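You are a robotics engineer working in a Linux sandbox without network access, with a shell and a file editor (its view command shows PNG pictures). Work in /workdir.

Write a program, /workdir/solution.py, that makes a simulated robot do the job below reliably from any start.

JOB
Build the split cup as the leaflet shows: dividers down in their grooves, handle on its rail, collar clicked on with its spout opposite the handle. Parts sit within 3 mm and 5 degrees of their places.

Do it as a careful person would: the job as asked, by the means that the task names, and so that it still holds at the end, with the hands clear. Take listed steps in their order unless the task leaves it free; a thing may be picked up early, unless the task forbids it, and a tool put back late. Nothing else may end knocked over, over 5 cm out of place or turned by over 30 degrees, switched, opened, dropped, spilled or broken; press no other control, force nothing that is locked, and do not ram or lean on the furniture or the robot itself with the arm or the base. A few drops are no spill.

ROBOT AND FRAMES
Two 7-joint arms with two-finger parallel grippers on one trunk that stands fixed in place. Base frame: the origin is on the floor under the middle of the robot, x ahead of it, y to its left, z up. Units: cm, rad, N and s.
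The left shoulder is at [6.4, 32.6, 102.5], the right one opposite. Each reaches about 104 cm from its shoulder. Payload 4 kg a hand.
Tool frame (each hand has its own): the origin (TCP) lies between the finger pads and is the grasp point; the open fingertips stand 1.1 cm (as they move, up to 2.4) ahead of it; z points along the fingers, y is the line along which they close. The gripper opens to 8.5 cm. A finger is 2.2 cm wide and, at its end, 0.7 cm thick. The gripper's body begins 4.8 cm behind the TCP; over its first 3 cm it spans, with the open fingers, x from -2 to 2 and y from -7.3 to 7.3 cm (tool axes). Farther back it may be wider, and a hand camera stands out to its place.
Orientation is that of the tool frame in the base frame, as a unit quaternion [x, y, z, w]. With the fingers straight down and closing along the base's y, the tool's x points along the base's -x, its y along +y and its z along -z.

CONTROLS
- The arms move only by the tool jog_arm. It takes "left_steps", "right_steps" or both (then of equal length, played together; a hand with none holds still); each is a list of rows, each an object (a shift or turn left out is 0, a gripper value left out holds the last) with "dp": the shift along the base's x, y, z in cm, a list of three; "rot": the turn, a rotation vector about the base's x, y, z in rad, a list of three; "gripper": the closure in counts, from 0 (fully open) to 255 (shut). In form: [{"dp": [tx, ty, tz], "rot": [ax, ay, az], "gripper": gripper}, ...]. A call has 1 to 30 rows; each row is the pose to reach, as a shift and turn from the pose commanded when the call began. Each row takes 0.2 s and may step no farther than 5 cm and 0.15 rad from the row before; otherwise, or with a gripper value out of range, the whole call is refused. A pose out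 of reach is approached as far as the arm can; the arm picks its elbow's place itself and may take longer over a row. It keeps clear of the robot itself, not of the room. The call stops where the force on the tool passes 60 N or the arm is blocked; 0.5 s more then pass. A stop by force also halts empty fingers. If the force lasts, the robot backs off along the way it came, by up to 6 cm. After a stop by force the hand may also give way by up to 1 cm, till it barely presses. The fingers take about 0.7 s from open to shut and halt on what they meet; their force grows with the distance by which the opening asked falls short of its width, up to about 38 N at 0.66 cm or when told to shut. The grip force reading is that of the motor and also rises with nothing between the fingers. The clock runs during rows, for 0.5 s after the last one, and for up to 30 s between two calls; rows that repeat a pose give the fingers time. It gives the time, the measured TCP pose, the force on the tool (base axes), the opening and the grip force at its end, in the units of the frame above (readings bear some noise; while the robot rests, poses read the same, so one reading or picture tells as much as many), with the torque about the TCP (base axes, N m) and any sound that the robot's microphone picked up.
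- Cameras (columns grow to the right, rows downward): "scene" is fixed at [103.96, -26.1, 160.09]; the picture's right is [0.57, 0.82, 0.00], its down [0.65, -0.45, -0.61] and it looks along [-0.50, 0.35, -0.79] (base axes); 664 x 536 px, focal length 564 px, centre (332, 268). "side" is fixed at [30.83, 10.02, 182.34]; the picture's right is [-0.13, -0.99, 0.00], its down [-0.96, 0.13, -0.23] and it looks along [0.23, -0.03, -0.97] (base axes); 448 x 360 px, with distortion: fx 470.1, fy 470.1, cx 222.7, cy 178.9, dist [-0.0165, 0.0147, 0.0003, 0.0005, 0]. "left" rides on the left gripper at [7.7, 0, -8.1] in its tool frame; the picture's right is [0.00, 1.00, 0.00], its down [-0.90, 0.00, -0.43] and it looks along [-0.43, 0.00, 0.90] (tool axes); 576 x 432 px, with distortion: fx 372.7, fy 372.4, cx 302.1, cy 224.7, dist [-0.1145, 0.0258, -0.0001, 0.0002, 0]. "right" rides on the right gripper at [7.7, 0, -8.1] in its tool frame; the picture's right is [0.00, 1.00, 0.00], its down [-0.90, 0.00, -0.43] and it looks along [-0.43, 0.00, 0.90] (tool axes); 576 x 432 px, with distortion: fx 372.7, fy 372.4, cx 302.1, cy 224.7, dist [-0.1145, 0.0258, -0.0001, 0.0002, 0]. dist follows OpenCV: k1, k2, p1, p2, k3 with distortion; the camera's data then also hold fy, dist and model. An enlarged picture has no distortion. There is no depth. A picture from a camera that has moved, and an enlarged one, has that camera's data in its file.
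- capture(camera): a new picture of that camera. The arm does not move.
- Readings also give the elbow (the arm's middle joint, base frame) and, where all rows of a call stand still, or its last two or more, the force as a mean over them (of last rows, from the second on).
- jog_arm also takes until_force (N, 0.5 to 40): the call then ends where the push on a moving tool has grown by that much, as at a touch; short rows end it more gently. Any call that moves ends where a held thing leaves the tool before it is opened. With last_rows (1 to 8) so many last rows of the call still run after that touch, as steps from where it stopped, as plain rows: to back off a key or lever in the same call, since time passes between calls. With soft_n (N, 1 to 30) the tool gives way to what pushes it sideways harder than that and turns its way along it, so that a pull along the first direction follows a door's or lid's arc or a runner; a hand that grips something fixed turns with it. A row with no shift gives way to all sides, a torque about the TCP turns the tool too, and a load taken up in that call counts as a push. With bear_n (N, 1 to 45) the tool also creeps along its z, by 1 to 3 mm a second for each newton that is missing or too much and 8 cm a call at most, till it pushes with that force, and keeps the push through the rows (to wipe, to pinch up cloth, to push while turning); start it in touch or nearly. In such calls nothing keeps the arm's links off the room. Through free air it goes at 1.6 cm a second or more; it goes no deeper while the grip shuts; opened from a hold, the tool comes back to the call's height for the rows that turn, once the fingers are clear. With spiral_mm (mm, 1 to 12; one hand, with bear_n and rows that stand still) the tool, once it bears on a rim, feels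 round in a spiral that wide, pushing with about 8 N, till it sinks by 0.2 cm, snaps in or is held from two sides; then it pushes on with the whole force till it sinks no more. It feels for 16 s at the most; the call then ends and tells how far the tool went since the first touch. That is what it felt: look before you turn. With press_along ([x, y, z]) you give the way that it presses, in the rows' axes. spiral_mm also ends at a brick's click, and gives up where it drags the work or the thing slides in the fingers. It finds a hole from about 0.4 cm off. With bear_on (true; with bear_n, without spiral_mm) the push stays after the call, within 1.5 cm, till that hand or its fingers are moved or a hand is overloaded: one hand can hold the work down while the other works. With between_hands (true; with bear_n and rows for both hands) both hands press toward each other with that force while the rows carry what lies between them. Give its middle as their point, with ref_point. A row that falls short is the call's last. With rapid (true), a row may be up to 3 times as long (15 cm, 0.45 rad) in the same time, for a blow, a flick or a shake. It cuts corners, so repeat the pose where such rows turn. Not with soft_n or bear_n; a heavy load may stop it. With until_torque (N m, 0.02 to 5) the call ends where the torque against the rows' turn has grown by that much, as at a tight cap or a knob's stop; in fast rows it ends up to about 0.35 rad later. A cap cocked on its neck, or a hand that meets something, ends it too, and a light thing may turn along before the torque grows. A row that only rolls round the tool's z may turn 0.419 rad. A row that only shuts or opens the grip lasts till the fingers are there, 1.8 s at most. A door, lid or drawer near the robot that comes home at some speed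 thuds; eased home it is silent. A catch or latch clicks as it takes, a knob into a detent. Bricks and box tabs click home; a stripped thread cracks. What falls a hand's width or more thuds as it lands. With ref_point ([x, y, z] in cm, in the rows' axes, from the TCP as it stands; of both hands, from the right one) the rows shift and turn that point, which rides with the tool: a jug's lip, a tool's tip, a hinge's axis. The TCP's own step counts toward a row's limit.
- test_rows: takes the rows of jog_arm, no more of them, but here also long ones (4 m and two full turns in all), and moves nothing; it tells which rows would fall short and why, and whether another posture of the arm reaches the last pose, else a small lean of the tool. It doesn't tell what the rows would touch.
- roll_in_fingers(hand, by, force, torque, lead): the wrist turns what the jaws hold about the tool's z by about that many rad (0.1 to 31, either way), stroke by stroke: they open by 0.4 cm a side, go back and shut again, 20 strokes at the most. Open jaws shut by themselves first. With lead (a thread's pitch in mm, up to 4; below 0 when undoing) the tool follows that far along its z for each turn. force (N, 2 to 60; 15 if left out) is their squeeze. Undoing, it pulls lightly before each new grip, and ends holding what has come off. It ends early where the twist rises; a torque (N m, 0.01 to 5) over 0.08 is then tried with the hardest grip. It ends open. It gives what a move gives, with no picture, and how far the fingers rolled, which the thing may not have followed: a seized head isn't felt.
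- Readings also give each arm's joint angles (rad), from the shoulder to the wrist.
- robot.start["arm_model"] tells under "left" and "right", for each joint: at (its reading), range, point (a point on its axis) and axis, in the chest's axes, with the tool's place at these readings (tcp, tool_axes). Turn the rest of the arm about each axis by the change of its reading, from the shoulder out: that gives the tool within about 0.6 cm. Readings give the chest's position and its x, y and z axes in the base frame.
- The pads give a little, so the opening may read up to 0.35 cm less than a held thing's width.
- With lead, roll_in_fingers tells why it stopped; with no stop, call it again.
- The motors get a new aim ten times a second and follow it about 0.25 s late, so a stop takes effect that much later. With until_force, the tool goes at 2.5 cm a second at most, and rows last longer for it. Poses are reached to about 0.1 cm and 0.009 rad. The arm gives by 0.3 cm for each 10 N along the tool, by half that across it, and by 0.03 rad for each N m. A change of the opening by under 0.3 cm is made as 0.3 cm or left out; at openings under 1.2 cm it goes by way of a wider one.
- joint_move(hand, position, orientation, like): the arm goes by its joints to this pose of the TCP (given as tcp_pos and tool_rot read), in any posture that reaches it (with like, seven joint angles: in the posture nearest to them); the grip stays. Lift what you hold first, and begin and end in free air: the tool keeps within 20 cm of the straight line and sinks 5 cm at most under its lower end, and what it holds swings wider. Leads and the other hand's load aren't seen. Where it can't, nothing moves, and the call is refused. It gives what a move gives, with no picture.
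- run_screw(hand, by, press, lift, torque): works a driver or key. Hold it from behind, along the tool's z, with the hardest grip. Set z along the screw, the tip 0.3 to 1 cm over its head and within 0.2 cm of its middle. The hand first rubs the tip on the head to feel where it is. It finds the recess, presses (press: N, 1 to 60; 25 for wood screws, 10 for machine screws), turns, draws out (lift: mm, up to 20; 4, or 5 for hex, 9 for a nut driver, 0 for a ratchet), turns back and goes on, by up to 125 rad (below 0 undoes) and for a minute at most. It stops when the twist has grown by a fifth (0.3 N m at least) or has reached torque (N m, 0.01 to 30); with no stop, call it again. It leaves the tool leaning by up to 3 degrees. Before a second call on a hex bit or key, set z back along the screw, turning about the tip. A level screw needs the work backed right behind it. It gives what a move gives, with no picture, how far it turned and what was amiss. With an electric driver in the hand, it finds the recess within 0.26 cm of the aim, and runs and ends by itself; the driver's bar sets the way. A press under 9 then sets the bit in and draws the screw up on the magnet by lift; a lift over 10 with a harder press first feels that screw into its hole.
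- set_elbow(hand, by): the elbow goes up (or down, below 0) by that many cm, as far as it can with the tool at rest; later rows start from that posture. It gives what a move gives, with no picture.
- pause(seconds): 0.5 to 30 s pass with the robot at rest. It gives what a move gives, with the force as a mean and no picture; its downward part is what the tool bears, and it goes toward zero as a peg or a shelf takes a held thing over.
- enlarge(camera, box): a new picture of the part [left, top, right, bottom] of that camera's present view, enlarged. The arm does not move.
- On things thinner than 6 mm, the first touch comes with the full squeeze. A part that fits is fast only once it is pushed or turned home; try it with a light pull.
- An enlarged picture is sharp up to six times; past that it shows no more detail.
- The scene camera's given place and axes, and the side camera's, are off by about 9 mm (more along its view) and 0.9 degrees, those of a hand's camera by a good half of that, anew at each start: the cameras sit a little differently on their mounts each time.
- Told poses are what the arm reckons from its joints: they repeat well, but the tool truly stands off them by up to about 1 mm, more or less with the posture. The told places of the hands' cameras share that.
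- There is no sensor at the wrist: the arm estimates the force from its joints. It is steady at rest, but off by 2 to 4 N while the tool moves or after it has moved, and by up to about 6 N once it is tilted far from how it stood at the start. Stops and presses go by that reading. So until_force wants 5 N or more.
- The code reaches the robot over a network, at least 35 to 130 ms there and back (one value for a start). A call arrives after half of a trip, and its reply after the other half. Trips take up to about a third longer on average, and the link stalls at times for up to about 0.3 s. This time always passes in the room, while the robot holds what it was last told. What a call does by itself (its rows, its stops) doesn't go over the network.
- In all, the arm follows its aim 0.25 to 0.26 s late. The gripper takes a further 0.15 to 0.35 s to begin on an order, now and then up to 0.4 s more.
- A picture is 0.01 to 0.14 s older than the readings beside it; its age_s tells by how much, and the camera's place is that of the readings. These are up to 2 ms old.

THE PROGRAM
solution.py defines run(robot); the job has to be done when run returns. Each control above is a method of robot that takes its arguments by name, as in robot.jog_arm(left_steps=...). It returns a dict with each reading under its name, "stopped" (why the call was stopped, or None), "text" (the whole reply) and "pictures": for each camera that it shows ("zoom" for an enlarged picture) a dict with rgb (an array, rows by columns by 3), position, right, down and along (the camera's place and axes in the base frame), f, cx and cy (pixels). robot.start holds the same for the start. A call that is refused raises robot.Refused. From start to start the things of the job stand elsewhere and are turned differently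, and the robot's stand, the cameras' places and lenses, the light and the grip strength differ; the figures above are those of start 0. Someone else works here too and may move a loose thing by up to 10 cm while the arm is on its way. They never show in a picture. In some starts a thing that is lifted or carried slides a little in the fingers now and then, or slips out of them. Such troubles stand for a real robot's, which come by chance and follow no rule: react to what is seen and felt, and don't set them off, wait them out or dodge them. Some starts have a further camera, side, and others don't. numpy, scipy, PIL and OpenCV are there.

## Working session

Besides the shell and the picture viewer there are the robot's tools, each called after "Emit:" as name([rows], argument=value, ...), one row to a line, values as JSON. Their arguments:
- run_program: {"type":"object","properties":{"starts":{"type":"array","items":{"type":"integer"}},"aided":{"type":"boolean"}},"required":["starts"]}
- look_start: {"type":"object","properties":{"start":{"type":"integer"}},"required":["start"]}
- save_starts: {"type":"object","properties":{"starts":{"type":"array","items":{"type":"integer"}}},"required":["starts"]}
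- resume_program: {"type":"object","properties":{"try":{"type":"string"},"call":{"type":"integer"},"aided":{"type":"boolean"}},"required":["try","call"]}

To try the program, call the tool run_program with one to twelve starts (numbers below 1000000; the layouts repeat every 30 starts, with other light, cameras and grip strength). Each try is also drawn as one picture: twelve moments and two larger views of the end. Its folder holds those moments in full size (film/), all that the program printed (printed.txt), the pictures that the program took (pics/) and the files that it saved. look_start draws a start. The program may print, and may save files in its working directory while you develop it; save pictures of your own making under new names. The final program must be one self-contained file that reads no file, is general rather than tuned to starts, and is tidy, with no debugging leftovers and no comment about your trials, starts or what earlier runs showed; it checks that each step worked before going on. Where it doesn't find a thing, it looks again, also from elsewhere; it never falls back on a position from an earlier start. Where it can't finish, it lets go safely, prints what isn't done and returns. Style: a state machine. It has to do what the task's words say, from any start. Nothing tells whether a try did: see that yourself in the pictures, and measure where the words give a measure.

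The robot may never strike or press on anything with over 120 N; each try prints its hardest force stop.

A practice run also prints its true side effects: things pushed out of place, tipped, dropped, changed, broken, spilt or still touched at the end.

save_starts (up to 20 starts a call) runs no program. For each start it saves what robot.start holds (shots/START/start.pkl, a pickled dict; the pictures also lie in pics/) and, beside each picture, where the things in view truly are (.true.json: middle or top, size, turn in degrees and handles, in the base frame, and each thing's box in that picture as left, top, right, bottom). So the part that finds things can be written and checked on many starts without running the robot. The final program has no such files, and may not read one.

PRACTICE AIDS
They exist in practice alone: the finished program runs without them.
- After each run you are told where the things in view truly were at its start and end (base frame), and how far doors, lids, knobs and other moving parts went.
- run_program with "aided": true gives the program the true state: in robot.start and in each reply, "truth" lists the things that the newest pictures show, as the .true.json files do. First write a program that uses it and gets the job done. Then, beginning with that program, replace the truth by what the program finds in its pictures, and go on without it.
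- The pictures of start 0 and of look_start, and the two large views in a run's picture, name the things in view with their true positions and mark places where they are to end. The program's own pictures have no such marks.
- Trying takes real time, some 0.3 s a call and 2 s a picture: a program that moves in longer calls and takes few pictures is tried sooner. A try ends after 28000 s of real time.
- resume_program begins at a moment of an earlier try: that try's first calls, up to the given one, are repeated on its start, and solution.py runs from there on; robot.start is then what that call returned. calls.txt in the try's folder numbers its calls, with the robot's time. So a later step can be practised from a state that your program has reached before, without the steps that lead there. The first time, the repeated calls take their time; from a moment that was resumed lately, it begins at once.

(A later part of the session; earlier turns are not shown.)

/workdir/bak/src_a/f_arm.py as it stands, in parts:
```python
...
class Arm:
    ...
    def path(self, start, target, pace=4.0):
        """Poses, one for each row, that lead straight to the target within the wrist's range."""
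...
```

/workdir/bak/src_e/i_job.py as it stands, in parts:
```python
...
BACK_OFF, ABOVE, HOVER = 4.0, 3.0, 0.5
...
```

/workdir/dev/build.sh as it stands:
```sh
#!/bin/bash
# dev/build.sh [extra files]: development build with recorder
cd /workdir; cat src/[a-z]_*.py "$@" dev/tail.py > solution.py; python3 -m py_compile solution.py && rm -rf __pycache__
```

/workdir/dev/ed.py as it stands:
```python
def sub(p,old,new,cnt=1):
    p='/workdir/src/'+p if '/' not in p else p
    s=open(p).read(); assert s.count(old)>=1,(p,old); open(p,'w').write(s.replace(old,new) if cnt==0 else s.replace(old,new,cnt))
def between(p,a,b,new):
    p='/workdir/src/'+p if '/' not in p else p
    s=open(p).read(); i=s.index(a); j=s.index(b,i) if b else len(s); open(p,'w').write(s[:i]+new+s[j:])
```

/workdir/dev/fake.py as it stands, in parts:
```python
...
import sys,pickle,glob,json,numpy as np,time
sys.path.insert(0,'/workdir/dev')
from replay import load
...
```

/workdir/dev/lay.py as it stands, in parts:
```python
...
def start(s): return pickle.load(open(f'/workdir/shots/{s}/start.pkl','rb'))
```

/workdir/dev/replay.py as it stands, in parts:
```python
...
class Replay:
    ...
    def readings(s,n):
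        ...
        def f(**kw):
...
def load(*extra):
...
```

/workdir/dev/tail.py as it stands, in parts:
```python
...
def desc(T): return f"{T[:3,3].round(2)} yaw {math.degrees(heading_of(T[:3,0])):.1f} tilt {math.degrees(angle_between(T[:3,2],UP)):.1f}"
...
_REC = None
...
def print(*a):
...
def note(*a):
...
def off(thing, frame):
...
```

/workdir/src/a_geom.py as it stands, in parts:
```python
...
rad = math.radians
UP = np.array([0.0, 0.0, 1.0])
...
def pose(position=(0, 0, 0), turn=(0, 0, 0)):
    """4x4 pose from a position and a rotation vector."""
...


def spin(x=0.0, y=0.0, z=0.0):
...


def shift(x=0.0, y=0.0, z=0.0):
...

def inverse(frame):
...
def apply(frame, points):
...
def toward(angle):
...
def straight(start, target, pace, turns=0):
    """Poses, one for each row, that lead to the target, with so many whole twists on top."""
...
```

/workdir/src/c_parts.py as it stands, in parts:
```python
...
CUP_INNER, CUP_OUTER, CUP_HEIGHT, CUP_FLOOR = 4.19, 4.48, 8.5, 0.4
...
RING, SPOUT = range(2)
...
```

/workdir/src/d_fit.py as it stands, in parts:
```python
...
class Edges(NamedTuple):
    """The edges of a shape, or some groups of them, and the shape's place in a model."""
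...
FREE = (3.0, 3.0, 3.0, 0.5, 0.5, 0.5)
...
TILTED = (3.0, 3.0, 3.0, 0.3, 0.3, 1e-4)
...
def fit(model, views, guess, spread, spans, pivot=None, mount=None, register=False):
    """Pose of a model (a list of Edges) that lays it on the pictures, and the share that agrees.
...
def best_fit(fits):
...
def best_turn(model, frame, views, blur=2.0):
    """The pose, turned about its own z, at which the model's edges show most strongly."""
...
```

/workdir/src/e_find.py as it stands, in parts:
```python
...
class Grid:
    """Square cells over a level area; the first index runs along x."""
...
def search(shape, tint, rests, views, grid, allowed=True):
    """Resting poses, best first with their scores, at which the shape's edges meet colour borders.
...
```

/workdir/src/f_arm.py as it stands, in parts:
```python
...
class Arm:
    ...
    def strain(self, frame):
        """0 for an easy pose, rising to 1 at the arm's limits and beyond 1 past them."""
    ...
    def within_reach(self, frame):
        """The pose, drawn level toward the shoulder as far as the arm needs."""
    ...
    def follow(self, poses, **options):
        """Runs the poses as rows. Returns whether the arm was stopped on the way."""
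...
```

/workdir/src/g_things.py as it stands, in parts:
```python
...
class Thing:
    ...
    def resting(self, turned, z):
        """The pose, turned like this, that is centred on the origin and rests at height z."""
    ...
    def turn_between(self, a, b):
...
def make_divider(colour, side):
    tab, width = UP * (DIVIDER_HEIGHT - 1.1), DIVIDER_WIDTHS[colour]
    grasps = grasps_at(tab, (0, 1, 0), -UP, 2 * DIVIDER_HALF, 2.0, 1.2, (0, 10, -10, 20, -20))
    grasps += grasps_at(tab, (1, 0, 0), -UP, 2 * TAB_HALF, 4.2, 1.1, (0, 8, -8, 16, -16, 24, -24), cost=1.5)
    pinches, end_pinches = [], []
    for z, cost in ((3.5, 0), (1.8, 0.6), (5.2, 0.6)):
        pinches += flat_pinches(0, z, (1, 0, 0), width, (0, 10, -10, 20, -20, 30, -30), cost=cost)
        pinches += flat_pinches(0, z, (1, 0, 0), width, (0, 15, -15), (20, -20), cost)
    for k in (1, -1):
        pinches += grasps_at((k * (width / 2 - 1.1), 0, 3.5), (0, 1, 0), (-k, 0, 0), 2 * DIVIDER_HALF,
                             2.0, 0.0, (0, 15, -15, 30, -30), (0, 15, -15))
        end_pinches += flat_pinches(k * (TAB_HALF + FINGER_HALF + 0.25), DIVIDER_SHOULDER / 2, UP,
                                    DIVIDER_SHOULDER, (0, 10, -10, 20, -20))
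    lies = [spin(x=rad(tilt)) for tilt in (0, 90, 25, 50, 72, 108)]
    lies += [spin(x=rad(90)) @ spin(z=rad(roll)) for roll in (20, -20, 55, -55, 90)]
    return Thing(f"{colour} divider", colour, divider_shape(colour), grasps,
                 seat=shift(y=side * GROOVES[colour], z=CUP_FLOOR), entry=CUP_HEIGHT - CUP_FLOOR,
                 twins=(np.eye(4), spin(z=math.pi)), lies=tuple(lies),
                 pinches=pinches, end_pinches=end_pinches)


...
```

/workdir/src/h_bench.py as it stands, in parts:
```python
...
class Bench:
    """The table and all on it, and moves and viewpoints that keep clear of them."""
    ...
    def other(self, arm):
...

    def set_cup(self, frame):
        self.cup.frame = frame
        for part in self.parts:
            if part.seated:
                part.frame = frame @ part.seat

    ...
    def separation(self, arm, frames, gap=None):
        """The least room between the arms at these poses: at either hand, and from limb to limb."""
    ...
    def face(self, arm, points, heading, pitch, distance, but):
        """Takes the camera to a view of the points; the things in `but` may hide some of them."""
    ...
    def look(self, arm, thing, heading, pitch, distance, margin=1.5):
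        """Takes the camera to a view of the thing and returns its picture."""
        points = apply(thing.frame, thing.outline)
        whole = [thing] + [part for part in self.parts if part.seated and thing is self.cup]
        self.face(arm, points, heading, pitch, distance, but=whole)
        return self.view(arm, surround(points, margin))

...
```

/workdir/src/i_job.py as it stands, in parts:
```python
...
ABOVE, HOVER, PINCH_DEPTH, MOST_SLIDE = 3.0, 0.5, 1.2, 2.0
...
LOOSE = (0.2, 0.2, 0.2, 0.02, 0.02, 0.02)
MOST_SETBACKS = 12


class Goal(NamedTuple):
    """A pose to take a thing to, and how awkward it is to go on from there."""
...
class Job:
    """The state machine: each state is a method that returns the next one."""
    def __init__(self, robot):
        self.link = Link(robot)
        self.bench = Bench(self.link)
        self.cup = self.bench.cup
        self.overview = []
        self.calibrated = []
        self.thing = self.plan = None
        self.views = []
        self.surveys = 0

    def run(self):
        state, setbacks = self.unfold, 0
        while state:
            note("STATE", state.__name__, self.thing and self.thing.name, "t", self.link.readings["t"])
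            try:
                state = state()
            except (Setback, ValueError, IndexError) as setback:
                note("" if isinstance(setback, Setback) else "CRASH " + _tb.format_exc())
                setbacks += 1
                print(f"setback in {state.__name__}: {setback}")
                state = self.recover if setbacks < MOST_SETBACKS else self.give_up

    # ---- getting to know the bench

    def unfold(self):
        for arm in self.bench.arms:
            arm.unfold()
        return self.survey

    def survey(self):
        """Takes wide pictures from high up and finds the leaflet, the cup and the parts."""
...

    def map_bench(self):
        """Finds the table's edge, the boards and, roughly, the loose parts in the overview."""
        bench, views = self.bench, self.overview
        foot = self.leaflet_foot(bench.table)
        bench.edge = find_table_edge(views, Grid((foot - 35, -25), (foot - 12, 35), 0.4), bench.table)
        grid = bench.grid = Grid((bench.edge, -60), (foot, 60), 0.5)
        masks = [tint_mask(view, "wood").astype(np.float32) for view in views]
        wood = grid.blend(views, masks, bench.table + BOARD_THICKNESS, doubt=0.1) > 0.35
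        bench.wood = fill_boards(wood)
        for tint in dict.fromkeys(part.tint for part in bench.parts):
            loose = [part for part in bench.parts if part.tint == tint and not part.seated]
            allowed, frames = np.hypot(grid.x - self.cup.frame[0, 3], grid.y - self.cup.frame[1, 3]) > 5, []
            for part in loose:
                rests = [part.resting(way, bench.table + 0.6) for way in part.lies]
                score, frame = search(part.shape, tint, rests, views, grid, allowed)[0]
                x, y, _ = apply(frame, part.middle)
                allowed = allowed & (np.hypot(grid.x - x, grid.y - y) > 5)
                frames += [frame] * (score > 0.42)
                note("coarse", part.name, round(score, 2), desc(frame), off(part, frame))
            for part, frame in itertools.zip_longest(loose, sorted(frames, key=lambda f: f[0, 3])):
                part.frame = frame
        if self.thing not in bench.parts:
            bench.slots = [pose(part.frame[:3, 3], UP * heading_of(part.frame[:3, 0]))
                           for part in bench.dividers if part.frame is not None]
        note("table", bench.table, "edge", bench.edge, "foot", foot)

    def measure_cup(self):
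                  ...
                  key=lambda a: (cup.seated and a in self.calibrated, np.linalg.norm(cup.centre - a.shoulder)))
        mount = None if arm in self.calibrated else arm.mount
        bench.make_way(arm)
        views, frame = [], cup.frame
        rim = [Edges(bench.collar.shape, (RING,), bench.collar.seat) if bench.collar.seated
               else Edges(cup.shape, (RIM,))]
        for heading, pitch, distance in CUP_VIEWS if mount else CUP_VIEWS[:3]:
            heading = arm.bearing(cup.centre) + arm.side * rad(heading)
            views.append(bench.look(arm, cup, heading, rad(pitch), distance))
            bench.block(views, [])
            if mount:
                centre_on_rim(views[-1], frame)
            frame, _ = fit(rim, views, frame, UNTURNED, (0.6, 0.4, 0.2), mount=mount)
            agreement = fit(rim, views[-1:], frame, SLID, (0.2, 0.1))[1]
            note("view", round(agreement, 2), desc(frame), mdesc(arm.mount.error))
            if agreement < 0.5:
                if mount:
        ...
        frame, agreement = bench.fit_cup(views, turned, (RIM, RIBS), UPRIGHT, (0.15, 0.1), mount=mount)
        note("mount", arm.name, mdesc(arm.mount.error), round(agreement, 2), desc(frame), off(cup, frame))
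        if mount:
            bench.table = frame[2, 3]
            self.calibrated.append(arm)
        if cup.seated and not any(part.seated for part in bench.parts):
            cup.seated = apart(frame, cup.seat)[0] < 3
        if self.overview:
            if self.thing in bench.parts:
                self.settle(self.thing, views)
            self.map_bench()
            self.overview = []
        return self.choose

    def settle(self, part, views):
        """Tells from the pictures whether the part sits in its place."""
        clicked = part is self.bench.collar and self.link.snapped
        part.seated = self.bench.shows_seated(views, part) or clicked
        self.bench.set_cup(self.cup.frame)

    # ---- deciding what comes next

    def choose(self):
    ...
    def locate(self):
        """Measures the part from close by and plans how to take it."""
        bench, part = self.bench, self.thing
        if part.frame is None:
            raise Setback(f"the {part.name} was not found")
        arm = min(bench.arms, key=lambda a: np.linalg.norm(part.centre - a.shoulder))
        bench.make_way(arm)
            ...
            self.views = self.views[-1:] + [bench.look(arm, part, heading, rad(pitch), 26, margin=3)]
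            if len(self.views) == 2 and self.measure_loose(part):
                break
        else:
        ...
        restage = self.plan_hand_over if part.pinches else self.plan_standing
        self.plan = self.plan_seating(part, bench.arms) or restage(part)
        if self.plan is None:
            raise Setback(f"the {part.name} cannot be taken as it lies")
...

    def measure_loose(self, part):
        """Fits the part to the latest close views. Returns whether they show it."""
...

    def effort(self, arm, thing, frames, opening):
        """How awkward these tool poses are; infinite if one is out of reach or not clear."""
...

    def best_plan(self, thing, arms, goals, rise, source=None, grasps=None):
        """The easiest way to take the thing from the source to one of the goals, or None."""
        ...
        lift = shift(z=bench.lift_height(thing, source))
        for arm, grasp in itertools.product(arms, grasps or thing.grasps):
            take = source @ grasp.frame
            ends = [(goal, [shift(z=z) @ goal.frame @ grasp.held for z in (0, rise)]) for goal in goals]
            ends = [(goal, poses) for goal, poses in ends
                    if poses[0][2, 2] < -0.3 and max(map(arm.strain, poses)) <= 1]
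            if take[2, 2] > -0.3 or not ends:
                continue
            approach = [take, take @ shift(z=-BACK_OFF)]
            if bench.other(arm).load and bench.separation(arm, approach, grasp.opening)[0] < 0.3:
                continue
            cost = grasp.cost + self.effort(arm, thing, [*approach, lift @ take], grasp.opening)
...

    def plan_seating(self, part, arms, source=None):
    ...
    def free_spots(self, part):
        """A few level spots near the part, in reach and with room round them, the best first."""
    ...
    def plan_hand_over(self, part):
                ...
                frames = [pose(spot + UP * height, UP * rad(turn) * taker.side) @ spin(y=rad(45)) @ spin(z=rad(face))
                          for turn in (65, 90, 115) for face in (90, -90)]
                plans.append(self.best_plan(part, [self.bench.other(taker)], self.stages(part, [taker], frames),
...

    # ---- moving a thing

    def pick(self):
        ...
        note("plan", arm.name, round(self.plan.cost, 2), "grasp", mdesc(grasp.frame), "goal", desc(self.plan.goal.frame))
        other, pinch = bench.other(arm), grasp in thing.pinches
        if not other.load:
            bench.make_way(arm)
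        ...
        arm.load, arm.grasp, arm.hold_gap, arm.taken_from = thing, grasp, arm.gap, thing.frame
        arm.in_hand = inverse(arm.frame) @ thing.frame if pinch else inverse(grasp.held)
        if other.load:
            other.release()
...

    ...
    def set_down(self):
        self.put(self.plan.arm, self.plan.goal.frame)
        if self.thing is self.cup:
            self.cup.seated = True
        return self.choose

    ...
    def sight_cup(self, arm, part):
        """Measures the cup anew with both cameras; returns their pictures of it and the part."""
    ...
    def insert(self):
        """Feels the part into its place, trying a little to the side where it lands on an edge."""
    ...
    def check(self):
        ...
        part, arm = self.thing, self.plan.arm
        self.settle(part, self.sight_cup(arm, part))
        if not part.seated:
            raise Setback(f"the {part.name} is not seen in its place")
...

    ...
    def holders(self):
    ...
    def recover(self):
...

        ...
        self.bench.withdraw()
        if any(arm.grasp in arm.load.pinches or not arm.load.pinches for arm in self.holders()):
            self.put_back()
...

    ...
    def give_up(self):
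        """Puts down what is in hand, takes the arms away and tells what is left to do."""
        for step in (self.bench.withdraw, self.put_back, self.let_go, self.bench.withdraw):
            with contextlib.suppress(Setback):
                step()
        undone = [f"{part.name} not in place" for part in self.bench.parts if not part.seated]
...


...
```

```bash
cd /workdir && cat > /tmp/e2.py <<'E'
import sys; sys.path.insert(0,'/workdir/dev')
from ed import *
sub('g_things.py','''    lies += [spin(x=rad(90)) @ spin(z=rad(roll)) for roll in (20, -20, 55, -55, 90)]
''','''    lies += [spin(x=rad(90)) @ spin(z=rad(roll)) for roll in (20, -20, 55, -55)]
    lies += [spin(y=rad(turn)) for turn in (25, 55, 90)]
''')
sub('h_bench.py','''    def set_cup(self, frame):''','''    def is_over_cup(self, point):
        return np.linalg.norm((point - self.cup.frame[:3, 3])[:2]) < CUP_OUTER + 1

    def set_cup(self, frame):''')
sub('h_bench.py','''        whole = [thing] + [part for part in self.parts if part.seated and thing is self.cup]
        self.face(arm, points, heading, pitch, distance, but=whole)''','''        built = [self.cup] + [part for part in self.parts if part.seated]
        self.face(arm, points, heading, pitch, distance, but=[thing] + built * self.is_over_cup(thing.centre))''')
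sub('h_bench.py','''return np.linalg.norm((point - self.cup.frame[:3, 3])[:2]) < CUP_OUTER + 1''','''return math.dist(point[:2], self.cup.frame[:2, 3]) < CUP_OUTER + 1''')

sub('i_job.py','MOST_SETBACKS = 12\n','''TABLE_LEVELS, CUP_LEVELS = (0, 0.45, 0.9, 2.0, 3.3), np.arange(0.4, 11.5, 0.7)  # where a part may rest
PATIENCE = 20  # setbacks and detours
''')
between('i_job.py','        self.surveys = 0\n','    # ---- getting to know','''        self.surveys = 0
        self.patience = PATIENCE

    def run(self):
        state = self.unfold
        while state and self.patience > 0:
            note("STATE", state.__name__, self.thing and self.thing.name, "t", self.link.readings["t"])
            try:
                state = state()
            except (Setback, ValueError, IndexError) as setback:
                note("" if isinstance(setback, Setback) else "CRASH " + _tb.format_exc())
                print(f"setback in {state.__name__}: {setback}")
                state, self.patience = self.recover, self.patience - 1
        if state:
            self.give_up()

''')
sub('i_job.py','''    def map_bench(self):
        """Finds the table's edge, the boards and, roughly, the loose parts in the overview."""''','''    def map_bench(self, known=()):
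        """Finds the table's edge, the boards and, roughly, the loose parts in the overview."""''')
sub('i_job.py','''            loose = [part for part in bench.parts if part.tint == tint and not part.seated]
''','''            loose = [part for part in bench.parts if part.tint == tint and not part.seated and part not in known]
''')
sub('i_job.py','''                rests = [part.resting(way, bench.table + 0.6) for way in part.lies]
''','''                lies = part.lies if self.thing and self.thing.tint == tint else part.lies[:2]
                rests = [part.resting(way, bench.table + 0.6) for way in lies]
''')
sub('i_job.py','''            views.append(bench.look(arm, cup, heading, rad(pitch), distance))''','''            views.append(bench.look(arm, cup, heading, rad(pitch), distance, margin=1.5 if mount else 4))''')
sub('i_job.py','''            if self.thing in bench.parts:
                self.settle(self.thing, views)
            self.map_bench()
''','''            part, self.views = self.thing, views
            on_cup = part in bench.parts and (self.settle(part, views) or self.measure_loose(part, cup.centre))
            self.map_bench(known=[part] * on_cup)
''')
sub('i_job.py','''        self.bench.set_cup(self.cup.frame)

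    # ---- deciding''','''        self.bench.set_cup(self.cup.frame)
        return part.seated

    # ---- deciding''')
sub('i_job.py','''        self.settle(part, self.sight_cup(arm, part))
        if not part.seated:''','''        if not self.settle(part, self.sight_cup(arm, part)):''')
sub('i_job.py','self.measure_loose(part):','self.measure_loose(part, part.centre):')
sub('i_job.py','''        self.plan = self.plan_seating(part, bench.arms) or restage(part)
''','''        self.plan = self.plan_seating(part, bench.arms) or restage(part) or self.plan_laying(part)
''')
between('i_job.py','    def measure_loose(','    def effort(','''    def guess_poses(self, part, centre):
        """The likeliest poses of the part near this point in the latest close views."""
        bench, views, guesses = self.bench, self.views, []
        levels, reach = (CUP_LEVELS, 4.5) if bench.is_over_cup(centre) else (TABLE_LEVELS, 3)
        rests = [part.resting(way, bench.table + z) for way in part.lies for z in levels]
        for _, frame in search(part.shape, part.tint, rests, views, Grid(centre - reach, centre + reach, 0.2)):
            if len(guesses) < 10 and all(part.turn_between(frame, guess) > rad(20) for guess in guesses):
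                guesses.append(frame)
        if part is not bench.collar:
            return guesses
        tilts = [np.eye(4)] + [pose(UP * 0.4, rad(10) * toward(rad(way))) for way in range(0, 360, 60)]
        ring, _ = best_fit([fit([Edges(part.shape, (RING,))], views, guesses[0] @ tilt, TILTED,
                                (1.0, 0.7, 0.4, 0.2)) for tilt in tilts])
        return [best_turn([Edges(part.shape, groups)], ring, views, 2.5) for groups in ((SPOUT,), None)] + [ring]

    def measure_loose(self, part, centre):
        """Fits the part, near this point, to the latest close views. Returns whether they show it."""
        taken, fits = [other.centre for other in self.bench.parts if other.seated], [(None, 0)]
        for guess in self.guess_poses(part, centre):
            for wide in ((), (1.0,)):
                frame, agreement = fit(part.model, self.views, guess, FREE, wide + (0.6, 0.4, 0.2, 0.1))
                if all(math.dist(apply(frame, part.middle), place) > 0.7 for place in taken):
                    fits.append((frame, agreement))
            if best_fit(fits)[1] > 0.8:
                break
        frame, agreement = best_fit(fits)
        note("loose", part.name, [round(f[1], 2) for f in fits[1:]], agreement and desc(frame), agreement and off(part, frame))
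        if agreement < 0.72:
            return False
        part.frame = max((frame @ twin for twin in part.twins), key=lambda twin: twin[2, 2])
        return True

''')
sub('i_job.py','''            take = source @ grasp.frame
            ends = [(goal, [shift(z=z) @ goal.frame @ grasp.held for z in (0, rise)]) for goal in goals]
''','''            take = source @ grasp.frame
            if take[2, 2] > -0.3 or arm.strain(take) > 1:
                continue
            ends = [(goal, [shift(z=z) @ goal.frame @ grasp.held for z in (0, rise)]) for goal in goals]
''')
sub('i_job.py','''            if take[2, 2] > -0.3 or not ends:
                continue
            approach = [take, take @ shift(z=-BACK_OFF)]
            if bench.other(arm).load and bench.separation(arm, approach, grasp.opening)[0] < 0.3:
''','''            approach = [take, take @ shift(z=-BACK_OFF)]
            if not ends or (bench.other(arm).load and bench.separation(arm, approach, grasp.opening)[0] < 0.3):
''')
sub('i_job.py','for arm, grasp in itertools.product(arms, grasps or thing.grasps):','for arm, grasp in itertools.product(arms, thing.grasps if grasps is None else grasps):')
sub('i_job.py','for face in (90, -90)]','for face in (90, -90, 0, 180)]')
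sub('i_job.py','''    # ---- moving a thing
''','''    def plan_laying(self, part):
        """A plan to take the hemmed-in part by its ends and lay it down on a free spot."""
        goals = [Goal(shift(x, y) @ part.resting(spin(z=rad(turn)) @ spin(x=rad(tilt)), z), cost=rank)
                 for rank, (x, y, z) in enumerate(self.free_spots(part))
                 for turn in range(0, 360, 45) for tilt in (90, -90)]
        return self.best_plan(part, self.bench.arms, goals, ABOVE, grasps=part.end_pinches)

    # ---- moving a thing
''')
sub('i_job.py','''        other, pinch = bench.other(arm), grasp in thing.pinches
''','''        other, pinch = bench.other(arm), grasp not in thing.grasps
        grasp.cost += 1.5  # should this grasp fail, another one is preferred
''')
sub('i_job.py','''        arm.in_hand = inverse(arm.frame) @ thing.frame if pinch else inverse(grasp.held)
''','''        arm.in_hand = inverse(grasp.held @ inverse(take) @ arm.frame if pinch else grasp.held)
''')
sub('i_job.py','''        if self.thing is self.cup:
            self.cup.seated = True
        return self.choose''','''        self.cup.seated |= self.thing is self.cup
        self.patience -= 1
        return self.choose''')
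sub('i_job.py','''if any(arm.grasp in arm.load.pinches or not arm.load.pinches for arm in self.holders()):''','''if any(arm.load not in self.bench.dividers or arm.grasp not in arm.load.grasps for arm in self.holders()):''')
sub('i_job.py','with contextlib.suppress(Setback):\n                step()','with contextlib.suppress(Setback, ValueError, IndexError):\n                step()')
E
python3 /tmp/e2.py && dev/build.sh dev/inject.py && cat dev/fake.py | head -60; cat dev/resume15.py
```

```text
"""Kinematic stand-in: perfect moves, survey pictures from a recorded run; stops at the first close-up."""
import sys,pickle,glob,json,numpy as np,time
sys.path.insert(0,'/workdir/dev')
from replay import load
from lay import start,layout
from PIL import Image
from scipy.spatial.transform import Rotation as Rot
class Refused(Exception): pass
class Stop(BaseException): pass
class Replay:
    Refused=Refused
    def __init__(s,run):
        s.start=start(int(run.split('start')[1])%30); s.r={k:v for k,v in s.start.items() if k not in('pictures','arm_model')}; s.r['text']=''
        s.pics=sorted(glob.glob(f'/workdir/runs/{run}/pics/*zoom.png'))[:6]
    def joint_move(s,hand,position,orientation,like):
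        s.r={**s.r,hand+'_tcp_pos':position,hand+'_tool_rot':orientation,hand+'_joint angles':like,hand+'_elbow':[10,33*(1 if hand=='left' else -1),144]}; return s.r
    def test_rows(s,**k): return {'text':'every row is in reach'}
    def set_elbow(s,**k): return s.r
    def jog_arm(s,**k):
        for h in('left','right'):
            if h+'_steps' in k:
                row=k[h+'_steps'][-1]
                s.r={**s.r,h+'_tcp_pos':np.add(s.r[h+'_tcp_pos'],row.get('dp',0)),h+'_tool_rot':(Rot.from_rotvec(row.get('rot',[0,0,0]))*Rot.from_quat(s.r[h+'_tool_rot'])).as_quat()}
        return s.r
    def enlarge(s,camera,box):
        if not s.pics: raise Stop
        f=s.pics.pop(0); p=json.load(open(f[:-3]+'json')); p['rgb']=np.array(Image.open(f).convert('RGB')); return {'text':'','pictures':{'zoom':p}}
if __name__=='__main__':
    G=load()
    try: G['run'](Replay(sys.argv[1]))
    except Stop: print('stop')


# dev only: begin from a resumed try in which three dividers are seated
_job_init = Job.__init__
def _init(self, robot):
    pics = {n: robot.capture(camera=n)['pictures'][n] for n in ('left', 'right')}
    robot.start = {**robot.start, 'pictures': pics,
                   'arm_model': {n: {'point': [None, [5.6, 33.36 * k, 0.0]]} for n, k in (('left', 1), ('right', -1))}}
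    _job_init(self, robot)
    for d in self.bench.dividers[:3]: d.seated = True
    self.cup.seated = True; self.cup.seat = pose((56, 10, 76))
    self.thing = self.bench.dividers[3]
Job.__init__ = _init
```

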